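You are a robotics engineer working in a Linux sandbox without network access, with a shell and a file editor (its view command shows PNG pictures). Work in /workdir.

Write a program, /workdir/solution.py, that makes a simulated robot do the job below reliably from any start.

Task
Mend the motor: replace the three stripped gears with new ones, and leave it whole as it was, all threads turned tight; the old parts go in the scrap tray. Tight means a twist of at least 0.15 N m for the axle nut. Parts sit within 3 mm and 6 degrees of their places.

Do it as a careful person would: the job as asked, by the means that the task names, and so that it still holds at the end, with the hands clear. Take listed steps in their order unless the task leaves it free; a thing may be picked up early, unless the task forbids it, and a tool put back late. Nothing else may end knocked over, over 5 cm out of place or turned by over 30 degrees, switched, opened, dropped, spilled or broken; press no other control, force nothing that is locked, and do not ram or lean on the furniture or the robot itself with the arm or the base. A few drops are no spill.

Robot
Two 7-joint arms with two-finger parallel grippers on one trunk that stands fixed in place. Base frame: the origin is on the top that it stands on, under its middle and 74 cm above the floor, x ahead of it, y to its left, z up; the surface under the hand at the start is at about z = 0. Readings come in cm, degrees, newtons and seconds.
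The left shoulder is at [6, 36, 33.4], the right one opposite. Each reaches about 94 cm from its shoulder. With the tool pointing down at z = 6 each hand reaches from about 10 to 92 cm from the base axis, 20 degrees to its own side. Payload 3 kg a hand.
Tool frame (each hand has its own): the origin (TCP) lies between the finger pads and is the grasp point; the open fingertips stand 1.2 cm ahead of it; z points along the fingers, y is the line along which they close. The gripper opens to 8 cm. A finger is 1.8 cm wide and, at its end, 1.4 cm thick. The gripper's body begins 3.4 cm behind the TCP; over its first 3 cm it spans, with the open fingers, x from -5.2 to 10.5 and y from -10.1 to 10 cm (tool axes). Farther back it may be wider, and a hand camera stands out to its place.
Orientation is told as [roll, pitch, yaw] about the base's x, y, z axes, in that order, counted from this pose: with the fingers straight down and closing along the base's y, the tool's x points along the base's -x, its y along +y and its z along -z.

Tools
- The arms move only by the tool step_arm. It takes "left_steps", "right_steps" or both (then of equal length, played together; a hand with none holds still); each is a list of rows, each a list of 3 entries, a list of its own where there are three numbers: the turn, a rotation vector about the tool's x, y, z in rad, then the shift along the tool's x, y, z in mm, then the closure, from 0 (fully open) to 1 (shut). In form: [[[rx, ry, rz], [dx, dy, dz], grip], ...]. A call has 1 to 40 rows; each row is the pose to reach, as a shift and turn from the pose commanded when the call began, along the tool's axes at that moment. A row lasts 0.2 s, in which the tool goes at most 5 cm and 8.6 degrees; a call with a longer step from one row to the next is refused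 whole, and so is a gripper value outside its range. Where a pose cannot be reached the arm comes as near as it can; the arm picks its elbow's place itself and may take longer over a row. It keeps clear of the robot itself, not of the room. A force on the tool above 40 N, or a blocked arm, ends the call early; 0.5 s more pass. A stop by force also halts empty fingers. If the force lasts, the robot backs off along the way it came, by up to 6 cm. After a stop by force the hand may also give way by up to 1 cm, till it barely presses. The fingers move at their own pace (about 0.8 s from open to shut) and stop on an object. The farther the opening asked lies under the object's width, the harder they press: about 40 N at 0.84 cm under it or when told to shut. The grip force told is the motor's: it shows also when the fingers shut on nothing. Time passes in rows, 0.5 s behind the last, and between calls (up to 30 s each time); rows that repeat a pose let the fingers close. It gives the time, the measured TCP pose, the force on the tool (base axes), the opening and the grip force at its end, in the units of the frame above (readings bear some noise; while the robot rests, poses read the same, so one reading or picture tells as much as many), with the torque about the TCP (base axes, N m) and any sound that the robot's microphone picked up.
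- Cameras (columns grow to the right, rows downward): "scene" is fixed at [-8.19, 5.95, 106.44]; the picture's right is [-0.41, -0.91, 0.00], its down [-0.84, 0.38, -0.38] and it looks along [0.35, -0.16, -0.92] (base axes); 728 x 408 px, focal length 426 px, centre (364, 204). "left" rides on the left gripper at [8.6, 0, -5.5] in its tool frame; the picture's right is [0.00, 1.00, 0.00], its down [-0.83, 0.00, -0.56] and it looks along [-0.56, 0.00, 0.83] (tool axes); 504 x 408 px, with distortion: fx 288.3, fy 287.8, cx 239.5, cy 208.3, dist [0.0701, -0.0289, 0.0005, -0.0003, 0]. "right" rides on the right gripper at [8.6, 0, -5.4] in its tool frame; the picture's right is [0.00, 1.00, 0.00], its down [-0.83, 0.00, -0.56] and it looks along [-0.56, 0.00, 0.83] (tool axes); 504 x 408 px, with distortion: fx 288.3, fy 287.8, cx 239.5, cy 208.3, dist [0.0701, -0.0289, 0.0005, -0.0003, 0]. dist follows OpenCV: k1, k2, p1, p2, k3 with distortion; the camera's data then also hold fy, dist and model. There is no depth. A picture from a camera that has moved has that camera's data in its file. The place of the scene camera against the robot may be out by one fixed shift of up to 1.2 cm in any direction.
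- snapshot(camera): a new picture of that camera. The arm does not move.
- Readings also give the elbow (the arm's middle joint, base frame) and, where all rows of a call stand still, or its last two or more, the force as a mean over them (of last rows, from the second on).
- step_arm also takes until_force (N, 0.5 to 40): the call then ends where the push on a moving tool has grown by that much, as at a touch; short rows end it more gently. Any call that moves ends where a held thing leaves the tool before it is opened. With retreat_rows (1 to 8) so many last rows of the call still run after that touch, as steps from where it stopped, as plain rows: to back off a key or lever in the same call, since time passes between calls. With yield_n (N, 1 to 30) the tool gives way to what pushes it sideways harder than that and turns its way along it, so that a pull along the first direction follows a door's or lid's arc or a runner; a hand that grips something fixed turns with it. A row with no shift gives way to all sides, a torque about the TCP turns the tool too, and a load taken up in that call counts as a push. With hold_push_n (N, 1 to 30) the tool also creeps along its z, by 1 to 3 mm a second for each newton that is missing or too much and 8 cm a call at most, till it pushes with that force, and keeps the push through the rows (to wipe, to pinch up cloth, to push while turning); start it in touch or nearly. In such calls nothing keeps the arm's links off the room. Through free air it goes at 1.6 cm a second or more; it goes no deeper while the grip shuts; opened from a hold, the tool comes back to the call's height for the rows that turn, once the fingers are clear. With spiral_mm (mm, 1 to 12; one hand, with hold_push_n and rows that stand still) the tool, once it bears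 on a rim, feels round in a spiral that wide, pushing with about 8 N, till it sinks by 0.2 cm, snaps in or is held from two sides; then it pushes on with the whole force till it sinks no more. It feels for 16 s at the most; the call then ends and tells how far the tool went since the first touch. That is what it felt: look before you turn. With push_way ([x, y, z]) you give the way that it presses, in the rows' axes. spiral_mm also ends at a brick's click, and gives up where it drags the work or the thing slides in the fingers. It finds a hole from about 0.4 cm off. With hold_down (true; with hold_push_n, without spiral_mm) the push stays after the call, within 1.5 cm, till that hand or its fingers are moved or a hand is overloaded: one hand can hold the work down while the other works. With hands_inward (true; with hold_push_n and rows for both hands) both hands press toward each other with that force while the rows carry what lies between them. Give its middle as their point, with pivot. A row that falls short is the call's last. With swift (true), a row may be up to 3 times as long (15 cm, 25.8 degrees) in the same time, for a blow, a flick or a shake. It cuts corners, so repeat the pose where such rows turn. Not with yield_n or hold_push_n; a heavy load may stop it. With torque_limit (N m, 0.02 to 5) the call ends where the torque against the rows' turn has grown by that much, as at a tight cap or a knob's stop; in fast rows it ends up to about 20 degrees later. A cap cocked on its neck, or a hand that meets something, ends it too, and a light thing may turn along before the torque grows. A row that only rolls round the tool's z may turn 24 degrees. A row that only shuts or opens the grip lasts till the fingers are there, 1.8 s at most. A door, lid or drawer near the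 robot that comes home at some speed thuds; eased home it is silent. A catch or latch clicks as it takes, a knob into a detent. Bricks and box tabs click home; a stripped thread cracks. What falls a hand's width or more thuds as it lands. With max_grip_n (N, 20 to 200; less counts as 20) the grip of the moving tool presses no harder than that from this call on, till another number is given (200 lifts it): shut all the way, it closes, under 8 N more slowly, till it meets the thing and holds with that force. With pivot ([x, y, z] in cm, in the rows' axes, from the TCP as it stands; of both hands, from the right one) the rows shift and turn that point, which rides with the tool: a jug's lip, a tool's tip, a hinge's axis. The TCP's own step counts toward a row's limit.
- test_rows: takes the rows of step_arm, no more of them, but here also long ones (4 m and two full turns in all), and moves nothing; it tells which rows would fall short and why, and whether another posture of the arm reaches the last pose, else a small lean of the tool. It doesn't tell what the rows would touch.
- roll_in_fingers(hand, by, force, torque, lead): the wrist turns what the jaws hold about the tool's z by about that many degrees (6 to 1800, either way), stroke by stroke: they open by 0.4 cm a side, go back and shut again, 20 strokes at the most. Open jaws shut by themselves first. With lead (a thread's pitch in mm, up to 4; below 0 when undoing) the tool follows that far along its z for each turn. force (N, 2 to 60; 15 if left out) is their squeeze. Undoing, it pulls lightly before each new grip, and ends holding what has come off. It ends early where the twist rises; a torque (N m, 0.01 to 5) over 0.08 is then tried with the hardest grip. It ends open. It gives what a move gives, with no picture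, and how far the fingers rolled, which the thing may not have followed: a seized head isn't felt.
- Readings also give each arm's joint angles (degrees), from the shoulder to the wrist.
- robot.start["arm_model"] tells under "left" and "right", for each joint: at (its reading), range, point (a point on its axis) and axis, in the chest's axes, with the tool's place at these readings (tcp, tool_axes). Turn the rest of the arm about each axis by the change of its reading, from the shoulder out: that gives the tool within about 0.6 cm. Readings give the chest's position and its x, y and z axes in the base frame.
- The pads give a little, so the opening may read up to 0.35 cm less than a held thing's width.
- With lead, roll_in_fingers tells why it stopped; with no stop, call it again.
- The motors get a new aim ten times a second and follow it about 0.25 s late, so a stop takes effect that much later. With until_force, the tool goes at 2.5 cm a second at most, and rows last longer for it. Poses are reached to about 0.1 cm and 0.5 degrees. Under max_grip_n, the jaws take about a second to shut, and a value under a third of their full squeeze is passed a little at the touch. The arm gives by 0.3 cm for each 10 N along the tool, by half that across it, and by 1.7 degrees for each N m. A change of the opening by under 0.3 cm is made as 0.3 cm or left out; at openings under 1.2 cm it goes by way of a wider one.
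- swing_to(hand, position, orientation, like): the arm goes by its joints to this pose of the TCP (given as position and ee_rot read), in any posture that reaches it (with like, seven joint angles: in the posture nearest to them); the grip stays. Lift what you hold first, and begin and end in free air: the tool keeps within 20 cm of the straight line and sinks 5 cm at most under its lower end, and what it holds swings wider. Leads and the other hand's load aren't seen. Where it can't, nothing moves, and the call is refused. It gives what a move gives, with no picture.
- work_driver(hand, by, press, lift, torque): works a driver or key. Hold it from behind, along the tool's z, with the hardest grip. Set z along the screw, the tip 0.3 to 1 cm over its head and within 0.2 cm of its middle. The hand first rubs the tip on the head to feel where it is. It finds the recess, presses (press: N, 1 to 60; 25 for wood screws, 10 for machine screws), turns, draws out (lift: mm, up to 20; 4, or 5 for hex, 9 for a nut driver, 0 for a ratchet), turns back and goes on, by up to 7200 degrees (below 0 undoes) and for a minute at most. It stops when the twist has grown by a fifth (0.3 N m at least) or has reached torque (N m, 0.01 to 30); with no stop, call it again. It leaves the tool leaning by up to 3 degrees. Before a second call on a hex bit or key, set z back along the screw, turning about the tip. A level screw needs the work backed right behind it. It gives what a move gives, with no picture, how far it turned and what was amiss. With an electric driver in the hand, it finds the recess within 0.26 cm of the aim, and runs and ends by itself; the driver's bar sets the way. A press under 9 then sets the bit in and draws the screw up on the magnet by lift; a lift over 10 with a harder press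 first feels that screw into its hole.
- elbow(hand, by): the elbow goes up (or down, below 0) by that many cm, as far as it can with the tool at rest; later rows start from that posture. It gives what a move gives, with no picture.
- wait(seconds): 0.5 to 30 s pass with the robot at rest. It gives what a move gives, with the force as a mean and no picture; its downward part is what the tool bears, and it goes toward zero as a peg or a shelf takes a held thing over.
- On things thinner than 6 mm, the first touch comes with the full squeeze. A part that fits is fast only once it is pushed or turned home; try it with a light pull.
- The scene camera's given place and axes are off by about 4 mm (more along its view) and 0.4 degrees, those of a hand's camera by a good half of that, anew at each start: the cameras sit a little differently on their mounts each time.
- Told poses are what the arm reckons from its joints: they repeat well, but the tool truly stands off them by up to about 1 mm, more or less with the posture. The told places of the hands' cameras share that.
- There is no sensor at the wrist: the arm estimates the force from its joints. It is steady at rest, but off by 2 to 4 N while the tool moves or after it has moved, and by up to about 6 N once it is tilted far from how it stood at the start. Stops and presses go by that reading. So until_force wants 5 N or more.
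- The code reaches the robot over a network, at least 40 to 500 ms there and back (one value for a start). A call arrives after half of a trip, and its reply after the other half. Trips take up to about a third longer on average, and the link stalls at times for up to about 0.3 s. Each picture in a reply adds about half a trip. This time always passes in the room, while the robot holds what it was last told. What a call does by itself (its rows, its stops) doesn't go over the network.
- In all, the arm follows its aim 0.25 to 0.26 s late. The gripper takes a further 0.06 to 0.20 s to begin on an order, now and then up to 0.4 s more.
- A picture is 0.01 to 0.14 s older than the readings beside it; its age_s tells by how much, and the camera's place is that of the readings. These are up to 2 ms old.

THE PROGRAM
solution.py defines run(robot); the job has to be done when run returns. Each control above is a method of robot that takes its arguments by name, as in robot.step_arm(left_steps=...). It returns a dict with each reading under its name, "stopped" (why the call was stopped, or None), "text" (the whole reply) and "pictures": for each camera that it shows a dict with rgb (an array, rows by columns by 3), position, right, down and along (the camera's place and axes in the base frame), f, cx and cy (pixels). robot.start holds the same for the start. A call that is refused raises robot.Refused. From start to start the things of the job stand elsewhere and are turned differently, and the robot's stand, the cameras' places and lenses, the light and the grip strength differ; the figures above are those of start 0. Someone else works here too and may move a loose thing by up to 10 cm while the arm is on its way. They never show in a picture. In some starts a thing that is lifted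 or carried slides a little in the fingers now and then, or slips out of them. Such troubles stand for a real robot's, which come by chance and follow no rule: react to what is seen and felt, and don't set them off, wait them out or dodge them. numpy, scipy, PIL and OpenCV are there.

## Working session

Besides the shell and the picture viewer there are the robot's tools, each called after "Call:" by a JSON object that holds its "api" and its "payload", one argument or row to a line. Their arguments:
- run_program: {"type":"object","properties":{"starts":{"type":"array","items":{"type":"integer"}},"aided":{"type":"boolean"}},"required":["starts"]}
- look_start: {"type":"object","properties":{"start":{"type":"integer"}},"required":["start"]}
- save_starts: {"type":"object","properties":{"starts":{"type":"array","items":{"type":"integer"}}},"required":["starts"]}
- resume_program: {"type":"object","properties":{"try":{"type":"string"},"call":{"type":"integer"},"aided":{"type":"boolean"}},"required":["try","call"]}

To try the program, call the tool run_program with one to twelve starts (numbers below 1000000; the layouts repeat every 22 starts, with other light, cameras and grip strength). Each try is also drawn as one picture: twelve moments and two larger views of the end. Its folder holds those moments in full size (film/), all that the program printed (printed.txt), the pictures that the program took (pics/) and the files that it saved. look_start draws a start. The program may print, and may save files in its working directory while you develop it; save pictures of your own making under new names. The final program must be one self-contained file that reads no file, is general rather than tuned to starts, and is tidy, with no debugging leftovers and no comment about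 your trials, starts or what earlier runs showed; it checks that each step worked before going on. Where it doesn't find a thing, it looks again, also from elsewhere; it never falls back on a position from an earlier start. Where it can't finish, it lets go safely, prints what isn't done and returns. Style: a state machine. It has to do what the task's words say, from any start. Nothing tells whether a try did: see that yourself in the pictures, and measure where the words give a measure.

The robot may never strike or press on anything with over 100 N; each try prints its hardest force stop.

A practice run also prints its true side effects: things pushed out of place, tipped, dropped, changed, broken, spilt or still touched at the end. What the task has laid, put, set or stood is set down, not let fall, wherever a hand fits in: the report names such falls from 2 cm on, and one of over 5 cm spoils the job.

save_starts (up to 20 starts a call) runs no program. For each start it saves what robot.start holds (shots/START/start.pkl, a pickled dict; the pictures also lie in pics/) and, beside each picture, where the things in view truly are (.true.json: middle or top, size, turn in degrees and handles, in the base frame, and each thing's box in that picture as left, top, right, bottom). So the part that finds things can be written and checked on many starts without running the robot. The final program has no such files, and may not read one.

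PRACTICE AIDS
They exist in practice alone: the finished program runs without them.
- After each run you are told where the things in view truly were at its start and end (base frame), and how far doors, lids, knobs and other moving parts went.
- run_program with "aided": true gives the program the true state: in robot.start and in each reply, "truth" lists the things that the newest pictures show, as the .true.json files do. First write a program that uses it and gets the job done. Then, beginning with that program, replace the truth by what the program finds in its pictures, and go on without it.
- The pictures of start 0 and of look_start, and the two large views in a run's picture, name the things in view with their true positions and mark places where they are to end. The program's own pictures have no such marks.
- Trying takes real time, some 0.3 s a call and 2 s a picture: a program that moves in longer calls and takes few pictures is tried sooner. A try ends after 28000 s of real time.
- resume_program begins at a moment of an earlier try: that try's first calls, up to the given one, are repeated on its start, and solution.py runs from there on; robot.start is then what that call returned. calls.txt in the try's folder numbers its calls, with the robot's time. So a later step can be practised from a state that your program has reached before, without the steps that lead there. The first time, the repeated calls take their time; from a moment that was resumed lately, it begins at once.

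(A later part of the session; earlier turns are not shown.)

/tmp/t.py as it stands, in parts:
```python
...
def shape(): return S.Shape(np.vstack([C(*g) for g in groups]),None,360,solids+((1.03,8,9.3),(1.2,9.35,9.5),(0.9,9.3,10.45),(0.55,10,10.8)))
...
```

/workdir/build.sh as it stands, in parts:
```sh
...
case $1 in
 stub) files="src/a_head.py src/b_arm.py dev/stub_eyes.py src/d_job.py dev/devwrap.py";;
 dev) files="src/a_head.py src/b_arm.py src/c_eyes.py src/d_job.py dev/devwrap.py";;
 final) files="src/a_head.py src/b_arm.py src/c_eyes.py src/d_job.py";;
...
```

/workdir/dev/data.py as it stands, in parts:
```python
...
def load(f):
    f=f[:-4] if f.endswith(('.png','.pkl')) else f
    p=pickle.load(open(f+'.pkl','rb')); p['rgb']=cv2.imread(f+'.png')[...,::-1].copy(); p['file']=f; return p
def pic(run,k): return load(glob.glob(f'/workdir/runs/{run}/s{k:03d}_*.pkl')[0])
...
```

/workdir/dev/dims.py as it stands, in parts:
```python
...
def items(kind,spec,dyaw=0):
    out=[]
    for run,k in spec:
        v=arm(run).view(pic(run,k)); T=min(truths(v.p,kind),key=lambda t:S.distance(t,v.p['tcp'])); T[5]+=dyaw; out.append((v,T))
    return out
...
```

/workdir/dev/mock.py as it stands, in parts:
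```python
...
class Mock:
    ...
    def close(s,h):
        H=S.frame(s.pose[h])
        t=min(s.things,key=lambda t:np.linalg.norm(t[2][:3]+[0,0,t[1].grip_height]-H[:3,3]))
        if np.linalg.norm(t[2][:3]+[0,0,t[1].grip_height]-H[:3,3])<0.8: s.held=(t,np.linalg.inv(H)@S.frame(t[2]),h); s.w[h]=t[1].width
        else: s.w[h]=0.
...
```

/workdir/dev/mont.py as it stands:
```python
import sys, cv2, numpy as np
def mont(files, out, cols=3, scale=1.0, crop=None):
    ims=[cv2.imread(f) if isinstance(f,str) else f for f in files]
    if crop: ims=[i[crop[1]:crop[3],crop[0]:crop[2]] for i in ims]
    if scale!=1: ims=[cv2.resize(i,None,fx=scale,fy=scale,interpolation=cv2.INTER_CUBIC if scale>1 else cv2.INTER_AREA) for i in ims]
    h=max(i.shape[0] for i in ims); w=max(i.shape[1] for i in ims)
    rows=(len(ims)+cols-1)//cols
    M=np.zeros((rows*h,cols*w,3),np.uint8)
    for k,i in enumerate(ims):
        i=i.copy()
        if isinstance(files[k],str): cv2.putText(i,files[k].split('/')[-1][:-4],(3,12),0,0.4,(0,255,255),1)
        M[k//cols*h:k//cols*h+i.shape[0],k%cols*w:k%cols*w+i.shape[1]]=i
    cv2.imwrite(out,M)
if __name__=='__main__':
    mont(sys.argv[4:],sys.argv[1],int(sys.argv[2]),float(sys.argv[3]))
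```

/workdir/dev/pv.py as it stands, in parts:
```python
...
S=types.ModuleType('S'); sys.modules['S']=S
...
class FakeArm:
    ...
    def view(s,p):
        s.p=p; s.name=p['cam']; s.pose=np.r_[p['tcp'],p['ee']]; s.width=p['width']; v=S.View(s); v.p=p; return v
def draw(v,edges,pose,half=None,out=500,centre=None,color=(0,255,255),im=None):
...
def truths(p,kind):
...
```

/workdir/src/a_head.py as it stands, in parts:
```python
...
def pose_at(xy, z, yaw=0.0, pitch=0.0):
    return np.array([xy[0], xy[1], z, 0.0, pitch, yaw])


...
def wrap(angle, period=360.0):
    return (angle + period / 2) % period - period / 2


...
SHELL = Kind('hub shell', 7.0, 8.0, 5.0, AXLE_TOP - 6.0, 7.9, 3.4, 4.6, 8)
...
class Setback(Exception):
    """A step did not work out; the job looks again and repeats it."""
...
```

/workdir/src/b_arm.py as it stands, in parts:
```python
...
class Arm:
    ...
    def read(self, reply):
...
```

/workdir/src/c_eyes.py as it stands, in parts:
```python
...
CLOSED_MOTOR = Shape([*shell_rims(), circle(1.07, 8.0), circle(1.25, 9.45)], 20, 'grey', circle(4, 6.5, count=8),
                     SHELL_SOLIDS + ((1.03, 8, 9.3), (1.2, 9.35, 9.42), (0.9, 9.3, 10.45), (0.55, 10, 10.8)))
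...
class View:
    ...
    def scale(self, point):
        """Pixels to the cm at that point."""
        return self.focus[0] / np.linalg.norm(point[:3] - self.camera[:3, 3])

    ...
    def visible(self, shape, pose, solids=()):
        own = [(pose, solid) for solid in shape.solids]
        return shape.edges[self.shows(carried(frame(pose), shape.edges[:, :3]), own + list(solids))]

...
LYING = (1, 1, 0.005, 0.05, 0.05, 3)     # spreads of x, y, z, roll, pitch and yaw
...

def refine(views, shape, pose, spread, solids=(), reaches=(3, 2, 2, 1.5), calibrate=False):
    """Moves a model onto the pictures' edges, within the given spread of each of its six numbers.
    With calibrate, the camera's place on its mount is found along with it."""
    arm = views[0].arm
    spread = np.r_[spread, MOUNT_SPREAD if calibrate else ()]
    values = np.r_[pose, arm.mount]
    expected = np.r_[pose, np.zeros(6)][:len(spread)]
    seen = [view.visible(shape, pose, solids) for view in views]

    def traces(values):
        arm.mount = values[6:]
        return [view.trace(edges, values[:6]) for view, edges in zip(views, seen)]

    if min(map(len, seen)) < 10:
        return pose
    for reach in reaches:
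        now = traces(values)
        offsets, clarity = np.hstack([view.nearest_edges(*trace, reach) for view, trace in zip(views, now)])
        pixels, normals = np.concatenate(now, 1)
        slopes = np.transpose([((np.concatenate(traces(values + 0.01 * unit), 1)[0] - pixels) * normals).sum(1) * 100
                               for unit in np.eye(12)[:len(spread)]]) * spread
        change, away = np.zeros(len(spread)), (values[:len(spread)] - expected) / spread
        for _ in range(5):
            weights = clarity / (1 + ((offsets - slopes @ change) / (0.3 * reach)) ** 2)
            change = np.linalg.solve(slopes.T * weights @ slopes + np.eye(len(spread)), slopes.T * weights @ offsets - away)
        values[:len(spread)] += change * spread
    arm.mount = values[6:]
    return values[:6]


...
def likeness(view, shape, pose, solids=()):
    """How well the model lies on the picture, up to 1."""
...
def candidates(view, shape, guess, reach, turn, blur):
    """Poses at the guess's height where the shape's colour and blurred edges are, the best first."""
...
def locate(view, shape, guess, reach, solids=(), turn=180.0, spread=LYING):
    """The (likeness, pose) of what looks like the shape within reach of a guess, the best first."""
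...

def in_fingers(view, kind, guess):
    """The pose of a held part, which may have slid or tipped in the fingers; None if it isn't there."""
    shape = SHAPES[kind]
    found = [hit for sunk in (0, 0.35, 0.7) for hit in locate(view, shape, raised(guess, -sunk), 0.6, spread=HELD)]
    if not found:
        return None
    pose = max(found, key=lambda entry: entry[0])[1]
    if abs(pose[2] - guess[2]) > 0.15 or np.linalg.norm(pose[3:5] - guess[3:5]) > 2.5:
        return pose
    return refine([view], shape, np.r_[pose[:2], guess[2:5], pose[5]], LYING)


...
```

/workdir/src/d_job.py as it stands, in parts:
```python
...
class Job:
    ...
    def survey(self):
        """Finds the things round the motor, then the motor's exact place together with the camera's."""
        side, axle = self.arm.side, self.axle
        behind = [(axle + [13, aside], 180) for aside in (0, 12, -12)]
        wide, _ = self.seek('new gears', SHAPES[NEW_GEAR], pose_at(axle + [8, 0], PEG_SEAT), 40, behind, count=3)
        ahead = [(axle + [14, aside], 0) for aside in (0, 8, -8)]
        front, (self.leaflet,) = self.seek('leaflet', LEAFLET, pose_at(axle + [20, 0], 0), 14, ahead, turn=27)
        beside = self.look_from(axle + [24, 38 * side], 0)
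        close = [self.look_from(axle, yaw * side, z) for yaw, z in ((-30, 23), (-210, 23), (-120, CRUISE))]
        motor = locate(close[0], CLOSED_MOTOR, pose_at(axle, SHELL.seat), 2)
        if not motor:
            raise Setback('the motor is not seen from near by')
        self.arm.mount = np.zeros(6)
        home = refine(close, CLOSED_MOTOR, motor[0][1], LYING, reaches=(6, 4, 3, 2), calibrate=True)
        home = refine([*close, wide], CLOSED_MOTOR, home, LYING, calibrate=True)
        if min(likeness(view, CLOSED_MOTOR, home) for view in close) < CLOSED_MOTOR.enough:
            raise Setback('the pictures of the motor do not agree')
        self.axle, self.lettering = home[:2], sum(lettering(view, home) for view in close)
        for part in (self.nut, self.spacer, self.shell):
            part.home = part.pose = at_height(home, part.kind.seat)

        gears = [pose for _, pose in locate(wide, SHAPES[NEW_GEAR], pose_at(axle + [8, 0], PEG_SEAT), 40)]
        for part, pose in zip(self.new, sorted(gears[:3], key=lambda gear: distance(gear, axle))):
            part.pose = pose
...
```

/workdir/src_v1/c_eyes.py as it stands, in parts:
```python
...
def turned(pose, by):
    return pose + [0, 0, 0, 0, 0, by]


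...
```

```bash
cd /workdir && cat dev/devwrap.py dev/pv.py dev/data.py dev/t2.py dev/lg.sh dev/tr.py; ls runs | tail -20; ls runs/024_*130* | head -30
```

```text
# ---- development wrapper
import pickle as _pk, time as _tm, sys as _sys, traceback as _tb
class _Log:
    def __init__(self, robot):
        self._r = robot; self.start = robot.start; self.Refused = robot.Refused; self.last = dict(robot.start); self.n = 0; self.k = 0; self.t0 = _tm.time()
    def __getattr__(self, name):
        f = getattr(self._r, name)
        def call(**kw):
            r = f(**kw); self.n += 1
            if name == 'test_rows':
                t = r['text']
                if 'every row' not in t: print('   test:', t[:150].replace('\n', ' '))
                return r
            self.last.update(r)
            if name == 'snapshot':
                cam = kw['camera']; p = dict(r['pictures'][cam]); p['truth'] = r.get('truth'); p['cam'] = cam
                if cam != 'scene':
                    p['tcp'] = self.last[cam + '_position']; p['ee'] = self.last[cam + '_ee_rot']; p['width'] = self.last[cam + '_grip_width']; p['squeeze'] = self.last[cam + '_grip_force']
                fr = _sys._getframe(1); names = []
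                while fr is not None:
                    names.append(fr.f_code.co_name); job = fr.f_locals.get('self') if fr.f_code.co_name == 'run' and 'self' in fr.f_locals else None
                    if job is not None: break
                    fr = fr.f_back
                p['state'] = names[-2] if len(names) > 1 else ''
                p['part'] = job.moves[0][0].kind.name if job is not None and job.moves else ''
                tag = f"s{self.k:03d}_{p['state']}_{p['part'].split(' ')[0]}"; self.k += 1
                rgb = p.pop('rgb'); _pk.dump(p, open(tag + '.pkl', 'wb')); cv2.imwrite(tag + '.png', rgb[..., ::-1])
                print('   pic', tag, f'(call {self.n})')
                return r
            hand = kw.get('hand') or ('left' if 'left_steps' in kw else 'right' if 'right_steps' in kw else None)
            msg = ' '.join(str(r[hand + '_' + k]).replace(' ', '') for k in ('position', 'ee_rot', 'force', 'grip_width', 'joint angles')) if hand else ''
            std = ('t:', 'chest', 'taken', 'head pan', 'stopped') + tuple(h + k for h in ('left', 'right') for k in ('_position', '_ee_rot', '_force:', '_mean', '_torque', '_grip_', '_joint', '_elbow', ' joints allow'))
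            extra = [l for l in r['text'].split('\n') if not l.startswith(std)]
            stop = (r['stopped'] or '').replace('the force on the tool changed by as much as was asked', 'touch').split('; the commanded')[0]
            print('  #', self.n, r.get('t'), f'r{_tm.time() - self.t0:.0f}', name if name != 'step_arm' else '', {k: v for k, v in kw.items() if 'steps' not in k and k not in ('hand', 'like', 'position', 'orientation')} or '', msg, 'STOP ' + stop if stop else '', extra or '')
            return r
        return call
_run = run
def run(robot):
    np.set_printoptions(precision=2, suppress=True, linewidth=200)
    t = _tm.time(); out = _sys.stdout; _sys.stdout = open('log.txt', 'w', buffering=1)
    try: _run(_Log(robot))
    except Exception: _tb.print_exc(file=_sys.stdout)
    print('real seconds', round(_tm.time() - t))
    _sys.stdout.close(); _sys.stdout = out
    lines = [l[:140] for l in open('log.txt').read().split('\n') if l and not l.startswith(('  #', '   pic', '   test', 'STATE', '  .'))]
    print('\n'.join(lines[-8:]))
"""perception test bench: builds head+arm+eyes into a namespace and wraps saved pictures as Views"""
import sys, types, numpy as np, cv2, glob
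sys.path.insert(0,'/workdir/dev')
from data import *; from mont import mont
S=types.ModuleType('S'); sys.modules['S']=S
exec(compile('\n\n'.join(open('/workdir/src/'+f).read() for f in ('a_head.py','b_arm.py','c_eyes.py')),'S','exec'),S.__dict__)
np.set_printoptions(precision=2,suppress=True,linewidth=200)
class FakeArm:
    def __init__(s,mount=None): s.mount=np.zeros(6) if mount is None else np.array(mount,float); s.robot=s; s.camera_place=np.array([-8.6,0,5.45])
    def snapshot(s,camera): return {'pictures':{camera:s.p}}
    def view(s,p):
        s.p=p; s.name=p['cam']; s.pose=np.r_[p['tcp'],p['ee']]; s.width=p['width']; v=S.View(s); v.p=p; return v
def draw(v,edges,pose,half=None,out=500,centre=None,color=(0,255,255),im=None):
    px,n=v.trace(edges,pose)
    c=px.mean(0) if centre is None else v.pixels(np.array(centre,float)); half=half or 0.65*np.ptp(px,axis=0).max()+4; s=out/(2*half)
    M=np.array([[s,0,out/2-s*c[0]],[0,s,out/2-s*c[1]]])
    if im is None:
        im=cv2.warpAffine(v.p['rgb'][...,::-1].copy(),M,(out,out),flags=cv2.INTER_CUBIC); im=(255*(im/255.)**.7).astype('u1')
    for q,m in zip(px@M[:,:2].T+M[:,2],n):
        t=np.array([m[1],-m[0]])*2.5; cv2.line(im,tuple(((q-t)*16).astype(int)),tuple(((q+t)*16).astype(int)),color,1,cv2.LINE_AA,4)
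    return im
NAMES={'axle nut':'axle nut','spacer':'axle spacer','hub shell':'hub shell','retaining plate':'retaining plate','stripped gear':'stripped gear','new gear':'planet gear'}
def truths(p,kind):
    out=[]
    for t in p['truth']:
        if t['name']!=NAMES[kind.name]: continue
        c=np.array(t['centre'],float); yaw=t['yaw']
        if kind is S.PLATE: c[:2]-=0.92*S.heading(yaw-90); yaw-=90
        out.append(np.array([c[0],c[1],c[2]-kind.height/2,0,t['tilt'],yaw]))
    return out
import pickle, cv2, numpy as np, glob
def load(f):
    f=f[:-4] if f.endswith(('.png','.pkl')) else f
    p=pickle.load(open(f+'.pkl','rb')); p['rgb']=cv2.imread(f+'.png')[...,::-1].copy(); p['file']=f; return p
def pic(run,k): return load(glob.glob(f'/workdir/runs/{run}/s{k:03d}_*.pkl')[0])
def proj(p,P):
    Q=np.asarray(P,float)-np.array(p['position']); d=Q@np.array(p['along']); x=Q@np.array(p['right'])/d; y=Q@np.array(p['down'])/d
    k1,k2,p1,p2,k3=p['dist']; r=x*x+y*y; g=1+k1*r+k2*r*r
    return np.stack([p['cx']+p['f']*(x*g+2*p1*x*y+p2*(r+2*x*x)),p['cy']+p['fy']*(y*g+p1*(r+2*y*y)+2*p2*x*y)],-1)
def crop(p,P,half,out=660,gamma=0.7):
    u,v=proj(p,P); s=out/(2*half)
    M=np.array([[s,0,out/2-s*u],[0,s,out/2-s*v]])
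    im=cv2.warpAffine(p['rgb'][...,::-1].copy(),M,(out,out),flags=cv2.INTER_CUBIC)
    return (255*(im/255.)**gamma).astype('u1'),M
def thing(p,name,near=None):
    c=[t for t in p['truth'] if t['name']==name]
    if near is not None: c.sort(key=lambda t:np.linalg.norm(np.array(t['centre'])-near))
    return c[0] if c else None
import sys,time; sys.path.insert(0,'dev')
from pv import *
ARM={}
def arm(run):
    if run not in ARM:
        a=FakeArm(); vs=[a.view(pic(run,k)) for k in (4,5,6)]; T=truths(vs[0].p,S.SHELL)[0]
        a.motor=S.refine(vs,S.CLOSED_MOTOR,T,[1,1,.01,.01,.01,1],reaches=(6,4,3,2,2,1.5),calibrate=True); ARM[run]=a
    return ARM[run]
K={k.name:k for k in S.SHAPES}
if __name__=='__main__':
  for run in ['023_start120','023_start100','023_start101','023_start107']:
    a=arm(run)
    for f in sorted(glob.glob(f'runs/{run}/s*.pkl')):
        p=load(f)
        if p['state'] not in('set_aside','reach_for_loose_part'): continue
        k=K[p['part']]; v=a.view(p); TT=truths(p,k)
        if not TT: continue
        T=min(TT,key=lambda t:S.distance(t,p['tcp'])); t=time.time()
        g=S.pose_at(T[:2]+[1.3,-2],0 if T[2]<1.5 else 2.3)
        r=S.locate(v,S.SHAPES[k],g,12); 
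        if k is S.NUT: T[5]+=30
        print(run[-3:],f.split('/')[-1][:4],k.name[:6],[(round(float(s),2),round(float(S.distance(q,T)),1)) for s,q in r[:4]],(r[0][1]-T)[:2] if r else '',round(S.wrap(r[0][1][5]-T[5],S.SHAPES[k].period or 1),1) if r else '',round(time.time()-t,1))
#!/bin/bash
# lg.sh run from to
awk -v a=$2 -v b=$3 '/^  # /{n=$2} n>=a && n<=b' runs/$1/log.txt | sed "s/{'until_force': \([0-9]*\)}/uf\1/; s/stopped in row//; s/ (left hand)//; s/ (right hand)//; s/np.float64//g" | cut -c1-${4:-170}
import sys,glob,pickle
d=sys.argv[1]; names=sys.argv[2:]
for f in sorted(glob.glob(d+'/s*.pkl')):
    p=pickle.load(open(f,'rb'))
    print(f.split('/')[-1][:-4], [ (t['name'][:6],[round(x,2) for x in t['centre']],round(t.get('yaw',0),1),round(t.get('tilt',0),1)) for t in (p['truth'] or []) if any(n in t['name'] for n in names)])
022_start100
022_start101
022_start102
022_start103
022_start104
022_start105
022_start106
022_start107
022_start108
022_start109
022_start118
022_start120
023_start100
023_start101
023_start107
023_start120
024_start130
024_start131
024_start132
024_start142
calls.txt
film
film.png
log.txt
pics
printed.txt
s000_find_motor_axle.pkl
s000_find_motor_axle.png
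s001_survey_axle.pkl
s001_survey_axle.png
s002_survey_axle.pkl
s002_survey_axle.png
s003_survey_axle.pkl
s003_survey_axle.png
s004_survey_axle.pkl
s004_survey_axle.png
s005_survey_axle.pkl
s005_survey_axle.png
s006_survey_axle.pkl
s006_survey_axle.png
s007_recover_axle.pkl
s007_recover_axle.png
s008_survey_axle.pkl
s008_survey_axle.png
s009_survey_axle.pkl
s009_survey_axle.png
s010_survey_axle.pkl
s010_survey_axle.png
s011_survey_axle.pkl
s011_survey_axle.png
```

```bash
cd /workdir && cat > dev/t7.py <<'E'
import sys,time; sys.path.insert(0,'dev')
from pv import *
import os
for run in sorted(os.listdir('runs')):
    if run[:3] not in ('022','023','024'): continue
    fs=sorted(glob.glob(f'runs/{run}/s0*.pkl'))
    try:
        ps=[load(f) for f in fs[:8]]
    except Exception as e: print(run,e); continue
    ps=[p for p in ps if p['state']=='survey']
    if len(ps)<6: print(run,len(ps)); continue
    a=FakeArm(); close=[a.view(p) for p in ps[3:6]]; wide=a.view(ps[0])
    T=truths(close[0].p,S.SHELL)[0]
    axle=T[:2]+[0.4,-0.5]
    each=[S.locate(v,S.CLOSED_MOTOR,S.pose_at(axle,5),2) for v in close]
    print(run,[ (round(e[0][0],2),(e[0][1]-T)[:2]) if e else None for e in each])
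E
python dev/t7.py
```

```text
022_start100 [None, (np.float64(0.62), array([-0.3 , -0.01])), (np.float64(0.58), array([0.31, 0.08]))]
022_start101 [None, (np.float64(0.51), array([0.  , 0.27])), (np.float64(0.47), array([ 0.11, -0.28]))]
022_start102 [None, (np.float64(0.64), array([ 0.01, -0.04])), (np.float64(0.64), array([-0.06,  0.09]))]
022_start103 [None, (np.float64(0.51), array([ 0.13, -0.14])), (np.float64(0.51), array([-0.12,  0.06]))]
022_start104 [None, (np.float64(0.53), array([-0.  ,  0.75])), (np.float64(0.54), array([ 0.03, -0.7 ]))]
022_start105 [None, (np.float64(0.58), array([-0.25,  0.19])), (np.float64(0.61), array([ 0.16, -0.18]))]
022_start106 [None, (np.float64(0.64), array([ 0.19, -0.3 ])), (np.float64(0.62), array([-0.29,  0.35]))]
022_start107 [None, (np.float64(0.57), array([-0.23,  0.01])), (np.float64(0.53), array([ 0.13, -0.05]))]
022_start108 [None, (np.float64(0.64), array([ 0.21, -0.25])), (np.float64(0.63), array([-0.26,  0.23]))]
022_start109 [None, (np.float64(0.6), array([0.19, 0.11])), (np.float64(0.58), array([-0.13,  0.04]))]
022_start118 [None, (np.float64(0.61), array([-0.21, -0.  ])), (np.float64(0.63), array([ 0.16, -0.03]))]
022_start120 [None, (np.float64(0.57), array([-0.31,  0.07])), (np.float64(0.47), array([ 0.3 , -0.01]))]
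023_start100 [None, (np.float64(0.62), array([-0.31,  0.02])), (np.float64(0.59), array([0.3 , 0.07]))]
023_start101 [None, (np.float64(0.5), array([-0.  ,  0.28])), (np.float64(0.46), array([ 0.08, -0.28]))]
023_start107 [None, (np.float64(0.56), array([-0.19, -0.1 ])), (np.float64(0.54), array([ 0.14, -0.05]))]
023_start120 [None, (np.float64(0.58), array([-0.35,  0.01])), (np.float64(0.47), array([ 0.28, -0.02]))]
024_start130 [(np.float64(0.57), array([-0.34,  0.08])), (np.float64(0.54), array([ 0.33, -0.14])), (np.float64(0.54), array([0.12, 0.31]))]
024_start131 [(np.float64(0.59), array([ 0.21, -0.06])), (np.float64(0.54), array([-0.23,  0.01])), (np.float64(0.51), array([-0.02, -0.29]))]
024_start132 [(np.float64(0.6), array([-0.09, -0.11])), (np.float64(0.59), array([0.08, 0.07])), (np.float64(0.59), array([-0.12,  0.06]))]
024_start142 [(np.float64(0.65), array([-0.08,  0.22])), (np.float64(0.53), array([ 0.18, -0.09])), (np.float64(0.67), array([-0.11, -0.11]))]
```

```bash
cd /workdir && python - <<'E'
import sys; sys.path.insert(0,'dev')
from data import *
p=pic('024_start131',1)
for t in p['truth']: print({k:(np.round(v,2).tolist() if not isinstance(v,(str,dict)) and v is not None and k!='handles' else v) for k,v in t.items() if k in('name','centre','top','size','yaw','tilt')})
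E
ls runs/024_start131/*.png | wc -l; python dev/mont.py /tmp/m.png 3 1.0 runs/024_start131/s001*.png runs/024_start131/s002*.png runs/024_start131/s003*.png $(ls runs/024_start131/s*reach_for_loose_part_new*.png | head -2) $(ls runs/024_start131/s*check_seat_new*.png | head -1)
```

```text
{'name': 'planet gear', 'centre': [23.9, -21.7, 2.9], 'size': [4.3, 4.3, 1.2], 'yaw': -76.0, 'tilt': 0}
{'name': 'planet gear', 'centre': [25.6, -28.9, 2.9], 'size': [4.3, 4.3, 1.2], 'yaw': -45.0, 'tilt': 0}
{'name': 'planet gear', 'centre': [27.4, -36.2, 2.9], 'size': [4.3, 4.3, 1.2], 'yaw': -14.0, 'tilt': 0}
{'name': 'hub shell', 'centre': [15.0, -8.0, 9.0], 'size': [13.9, 13.9, 8.0], 'yaw': -90.0, 'tilt': 0}
{'name': 'axle spacer', 'centre': [15.0, -8.0, 13.6], 'size': [2.2, 2.2, 1.3], 'yaw': -90.0, 'tilt': 0}
{'name': 'axle nut', 'centre': [15.0, -8.0, 14.9], 'size': [2.5, 2.5, 1.2], 'yaw': -90.0, 'tilt': 0}
{'name': 'mot scrap', 'top': [24.0, 13.7, 0.4], 'size': [19.4, 12.4], 'yaw': -80.0}
{'name': 'hub motor leaflet', 'centre': [43.9, -4.6, 13.3], 'size': [42.0, 19.3, 26.5], 'yaw': -89.0, 'tilt': 0}
{'name': 'hub motor core', 'centre': [15.0, -8.0, 8.0], 'size': [14.0, 12.2, 15.9], 'yaw': -90.0, 'tilt': 0}
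{'name': 'gear board', 'centre': [25.6, -28.9, 1.5], 'size': [22.0, 8.0, 2.9], 'yaw': -76.0, 'tilt': 0}
59
```

View /tmp/m.png

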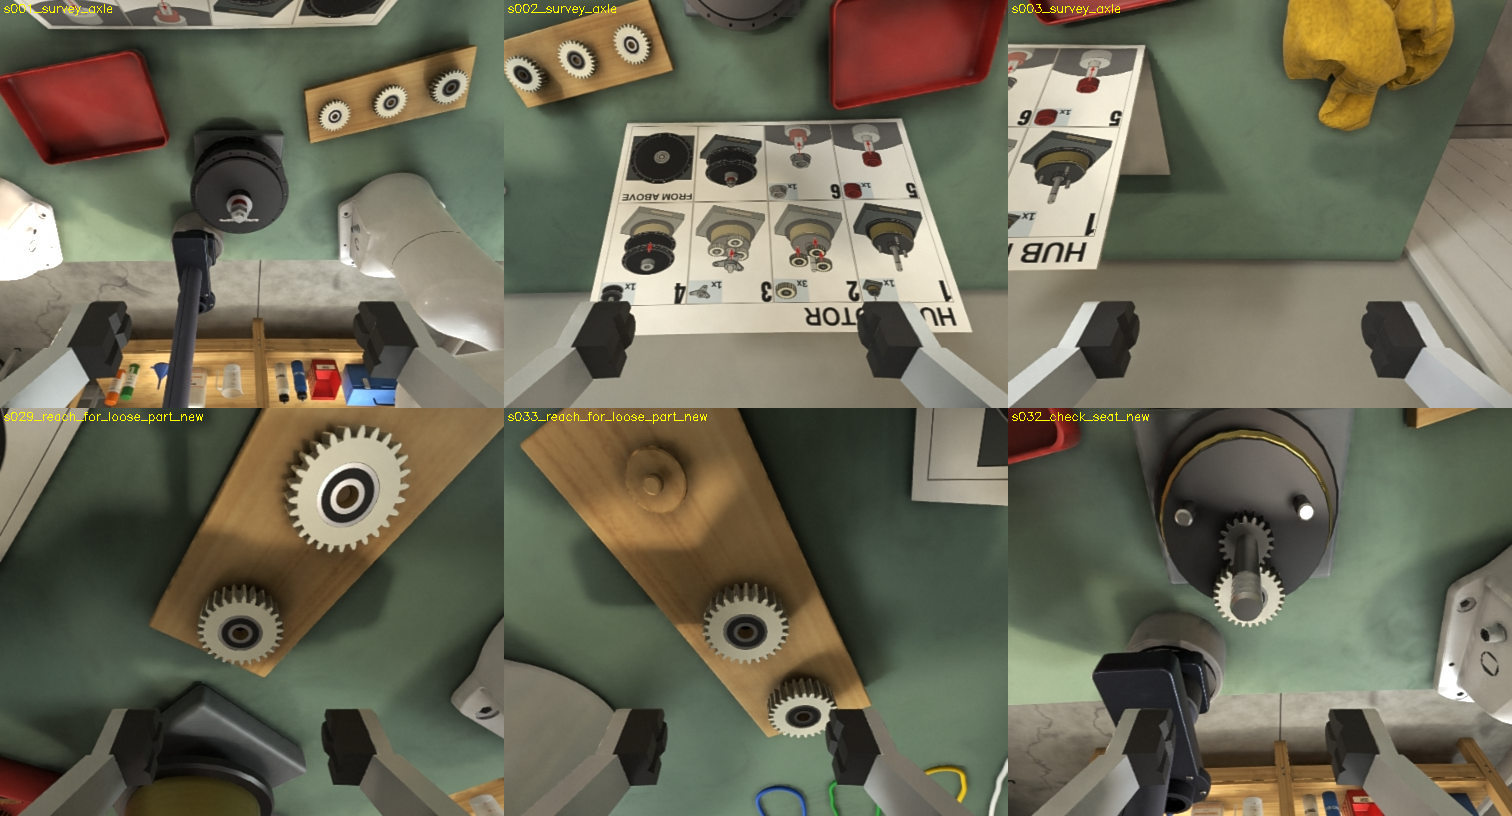

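```bash
cd /workdir && python - <<'E'
import re
c=open('src/c_eyes.py').read()
c=c.replace('''def in_fingers(view, kind, guess):''','''def calibrate(views, shape, guess):
    """Finds how the camera sits on its mount from views of one thing from several sides, and gives its pose."""
    arm = views[0].arm
    arm.mount = np.zeros(6)
    found = [locate(view, shape, guess, 2.5) for view in views]
    if not all(found):
        raise Setback('the motor is not seen from all sides')
    poses = np.array([hits[0][1] for hits in found])
    turns = np.vstack([np.c_[np.eye(2), view.hand[:2, :2]] for view in views])
    place, offset = np.linalg.lstsq(turns, poses[:, :2].ravel(), rcond=None)[0].reshape(2, 2)
    arm.mount[:3] = -(views[0].hand[:3, :2] @ offset) @ views[0].told[:3, :3]
    return refine(views, shape, np.r_[place, poses[0, 2:]], LYING, reaches=(4, 3, 3, 2, 2), with_mount=True)


def in_fingers(view, kind, guess):''')
c=c.replace("reaches=(3, 2, 2, 1.5), calibrate=False)","reaches=(3, 2, 2, 1.5), with_mount=False)").replace("With calibrate, the camera's place","With with_mount, the camera's place").replace("MOUNT_SPREAD if calibrate","MOUNT_SPREAD if with_mount")
open('src/c_eyes.py','w').write(c)
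d=open('src/d_job.py').read()
a=d.index("        motor = locate(close[0]"); b=d.index("        if min(likeness(view, CLOSED_MOTOR")
d=d[:a]+'''        home = calibrate(close, CLOSED_MOTOR, pose_at(axle, SHELL.seat))
        home = refine([*close, wide], CLOSED_MOTOR, home, LYING, with_mount=True)
'''+d[b:]
open('src/d_job.py','w').write(d)
t=open('dev/t2.py').read().replace("calibrate=True","with_mount=True"); open('dev/t2.py','w').write(t)
E
cat > dev/t7.py <<'E'
import sys,time; sys.path.insert(0,'dev')
from pv import *
import os
for run in sorted(os.listdir('runs')):
    if run[:3] not in sys.argv[1:]: continue
    ks=(4,5,6)
    a=FakeArm(); close=[a.view(pic(run,k)) for k in ks]; wide=a.view(pic(run,1))
    T=truths(close[0].p,S.SHELL)[0]
    h=S.calibrate(close,S.CLOSED_MOTOR,S.pose_at(T[:2]+[0.7,-0.8],5)); m1=a.mount.copy()
    h2=S.refine([*close,wide],S.CLOSED_MOTOR,h,S.LYING,with_mount=True)
    print(run,(h-T)[:2],(h2-T)[:2],round(S.wrap(h2[5]-T[5],20),2),m1,a.mount,np.array([S.likeness(v,S.CLOSED_MOTOR,h2) for v in close+[wide]]))
E
python dev/t7.py 022 023 024
```

```text
022_start100 [0.01 0.04] [0.01 0.04] 0.11 [0.14 0.23 0.11 0.05 0.13 0.04] [ 0.12  0.2   0.1  -0.06  0.21 -0.05] [0.61 0.56 0.59 0.47]Traceback (most recent call last):
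  File "/workdir/dev/t7.py", line 9, in <module>
    h=S.calibrate(close,S.CLOSED_MOTOR,S.pose_at(T[:2]+[0.7,-0.8],5)); m1=a.mount.copy()
  File "S", line 604, in calibrate
S.Setback: the motor is not seen from all sides
```

```bash
cd /workdir && cat > dev/t8.py <<'E'
import sys,time; sys.path.insert(0,'dev')
from pv import *
run='022_start101'
a=FakeArm(); ims=[]
for k in (4,5,6):
    v=a.view(pic(run,k)); T=truths(v.p,S.SHELL)[0]
    g=S.pose_at(T[:2]+[0.7,-0.8],5); shape=S.CLOSED_MOTOR
    blur=max(1.4, round(shape.radius * v.scale(g) / 25, 1))
    cs=S.candidates(v,shape,g,2.5,180,blur)
    print(k,blur,[(c-T)[:2] for c in cs],[(s,(q-T)[:2]) for s,q in S.locate(v,shape,g,2.5)], S.likeness(v,shape,T))
    ims.append(draw(v,v.visible(shape,T),T))
cv2.imwrite('/tmp/m.png',np.hstack(ims))
E
python dev/t8.py
```

```text
4 3.2 [array([0.14, 0.32])] [(np.float64(0.5130598960298981), array([0.  , 0.27]))] 0.28876890577929826
5 3.2 [array([ 0.15, -0.25])] [(np.float64(0.4739949627926895), array([ 0.1 , -0.28]))] 0.29901488229255335
6 3.7 [array([ 0.14, -0.24]), array([ 2.37, -0.8 ]), array([2.09, 1.42])] [] 0.19683075035254166
```

View /tmp/m.png

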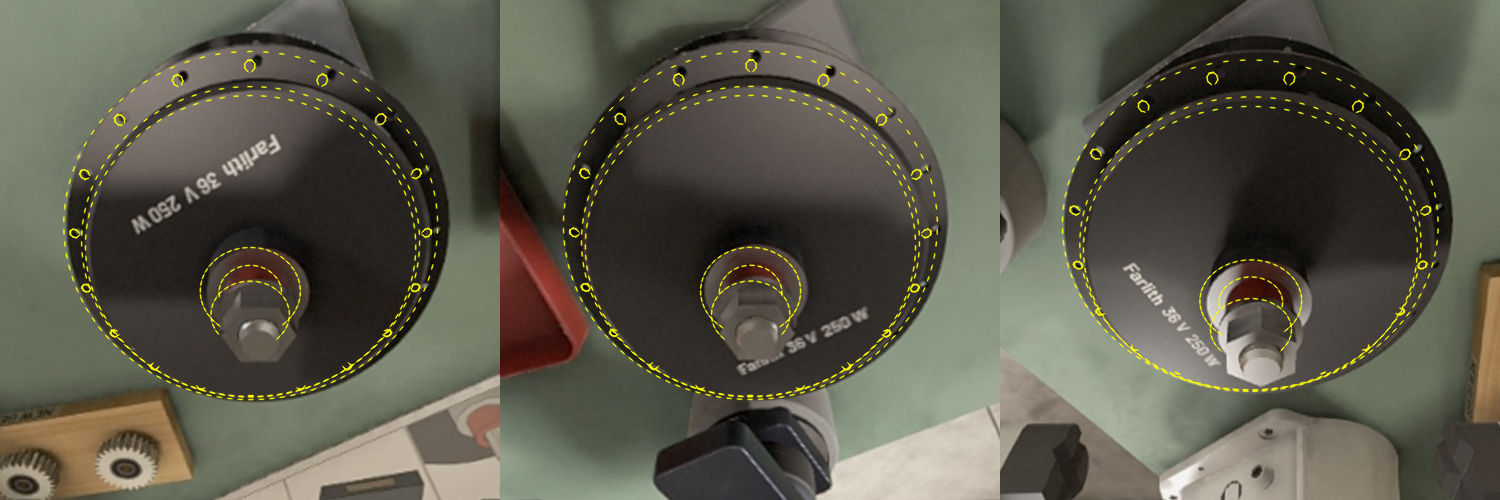

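```bash
cd /workdir && python - <<'E'
c=open('src/c_eyes.py').read()
a=c.index("def calibrate("); b=c.index("def in_fingers(")
c=c[:a]+'''def calibrate(views, shape, guess):
    """Finds how the camera sits on its mount from views of one thing from several sides, and gives its pose."""
    arm = views[0].arm
    arm.mount = np.zeros(6)
    found = [candidates(view, shape, guess, 2.5, 0, blur=3.0) for view in views]
    if not all(found):
        raise Setback('the motor is not seen from all sides')
    places = np.concatenate([poses[0][:2] for poses in found])
    turns = np.vstack([np.c_[np.eye(2), view.hand[:2, :2]] for view in views])
    place, offset = np.linalg.lstsq(turns, places, rcond=None)[0].reshape(2, 2)
    arm.mount[:3] = -(views[0].hand[:3, :2] @ offset) @ views[0].told[:3, :3]
    pose = refine(views, shape, np.r_[place, guess[2:]], LYING, reaches=(5, 4, 3), with_mount=True)
    pose = max((turned(pose, by) for by in np.arange(0, shape.period, 0.5)),
               key=lambda option: sum(likeness(view, shape, option) for view in views))
    return refine(views, shape, pose, LYING, with_mount=True)


'''+c[b:]
open('src/c_eyes.py','w').write(c)
E
time python dev/t7.py 022 023 024
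```

```text
022_start100 [0.   0.04] [0.   0.04] 0.11 [ 0.14  0.21  0.11 -0.01  0.12  0.03] [ 0.12  0.2   0.11 -0.06  0.21 -0.05] [0.61 0.57 0.59 0.47]
022_start101 [ 0.06 -0.  ] [ 0.06 -0.  ] 0.11 [-0.24 -0.12  0.48 -0.21  0.05  0.1 ] [-0.23 -0.07  0.48 -0.07 -0.01  0.18] [0.63 0.61 0.63 0.58]
022_start102 [-0.03  0.02] [-0.03  0.02] -0.11 [-0.01 -0.08 -0.16 -0.25  0.12  0.09] [ 0.   -0.03 -0.16 -0.1   0.09  0.12] [0.63 0.58 0.67 0.56]
022_start103 [-0.02 -0.04] [-0.02 -0.04] 0.19 [ 0.01  0.02 -0.48  0.03 -0.02 -0.02] [ 0.    0.04 -0.48  0.07  0.01 -0.04] [0.6  0.58 0.58 0.48]
022_start104 [0.02 0.03] [0.02 0.03] 0.15 [-0.56  0.16  0.52  0.02 -0.21 -0.03] [-0.55  0.13  0.52 -0.08 -0.23 -0.02] [0.58 0.58 0.61 0.59]
022_start105 [-0.05 -0.  ] [-0.05 -0.  ] 0.24 [-0.08  0.01  0.29 -0.39  0.04  0.04] [-0.12  0.05  0.29 -0.27  0.19 -0.11] [0.6  0.61 0.61 0.57]
022_start106 [-0.05  0.01] [-0.05  0.01] -0.02 [ 0.15 -0.48 -0.13 -0.41  0.01 -0.  ] [ 0.2  -0.45 -0.13 -0.29 -0.16  0.2 ] [0.63 0.61 0.62 0.57]
022_start107 [-0.03 -0.02] [-0.03 -0.02] -0.15 [0.01 0.1  0.27 0.08 0.13 0.07] [-0.02  0.07  0.28 -0.01  0.26 -0.1 ] [0.62 0.58 0.68 0.6 ]
022_start108 [-0.04 -0.  ] [-0.04 -0.  ] 0.2 [ 0.19 -0.25 -0.1   0.11 -0.23 -0.19] [ 0.08 -0.26 -0.1   0.09  0.13 -0.59] [0.63 0.63 0.66 0.55]
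022_start109 [0.02 0.04] [0.02 0.05] 0.11 [-0.17 -0.37  0.   -0.65  0.09  0.09] [-0.21 -0.17  0.   -0.08  0.25 -0.06] [0.62 0.6  0.5  0.58]
022_start118 [-0.02 -0.  ] [-0.02 -0.  ] -0.02 [ 0.04  0.23 -0.11 -0.05  0.1   0.06] [ 0.05  0.23 -0.11 -0.07  0.09  0.07] [0.62 0.56 0.65 0.55]
022_start120 [0.   0.01] [-0.    0.01] 0.09 [-0.17 -0.04  0.33 -0.4  -0.05 -0.01] [-0.19 -0.01  0.33 -0.32 -0.   -0.06] [0.63 0.51 0.64 0.53]
023_start100 [-0.01  0.05] [-0.01  0.05] 0.13 [ 0.13  0.17  0.09 -0.19  0.14  0.06] [ 0.09  0.18  0.09 -0.16  0.26 -0.06] [0.61 0.56 0.59 0.48]
023_start101 [0.04 0.01] [0.04 0.01] 0.08 [-0.25 -0.02  0.47  0.06  0.08  0.07] [-0.22 -0.05  0.47 -0.03 -0.04  0.2 ] [0.61 0.58 0.63 0.58]
023_start107 [ 0.01 -0.06] [ 0.02 -0.06] 0.15 [ 0.11  0.17  0.28  0.36 -0.01 -0.09] [ 0.03  0.08  0.28  0.09  0.28 -0.43] [0.57 0.53 0.67 0.59]
023_start120 [-0.03 -0.01] [-0.04 -0.01] 0.27 [-0.1  -0.05  0.35 -0.46 -0.17 -0.12] [-0.13  0.    0.35 -0.29 -0.04 -0.25] [0.62 0.51 0.63 0.53]
024_start130 [-0.01 -0.03] [-0.02 -0.03] 0.12 [-0.    0.26  0.33  0.06  0.21  0.14] [-0.04  0.24  0.33  0.02  0.33  0.01] [0.61 0.58 0.66 0.55]
024_start131 [-0.02 -0.04] [-0.02 -0.04] 0.07 [-0.1  -0.3   0.02 -0.2   0.07  0.09] [-0.13 -0.25  0.03 -0.03  0.18 -0.01] [0.61 0.61 0.59 0.58]
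024_start132 [-0.01 -0.02] [-0.01 -0.02] -0.03 [ 0.14  0.02 -0.02 -0.04 -0.03 -0.06] [ 0.13  0.04 -0.02  0.02  0.02 -0.12] [0.59 0.58 0.58 0.57]
024_start142 [0.05 0.06] [0.05 0.06] -0.02 [-0.24  0.1  -0.04  0.1   0.1   0.15] [-0.23  0.06 -0.04 -0.02  0.06  0.22] [0.63 0.51 0.64 0.52]
real	0m36.930s
user	0m37.011s
sys	0m0.104s
```

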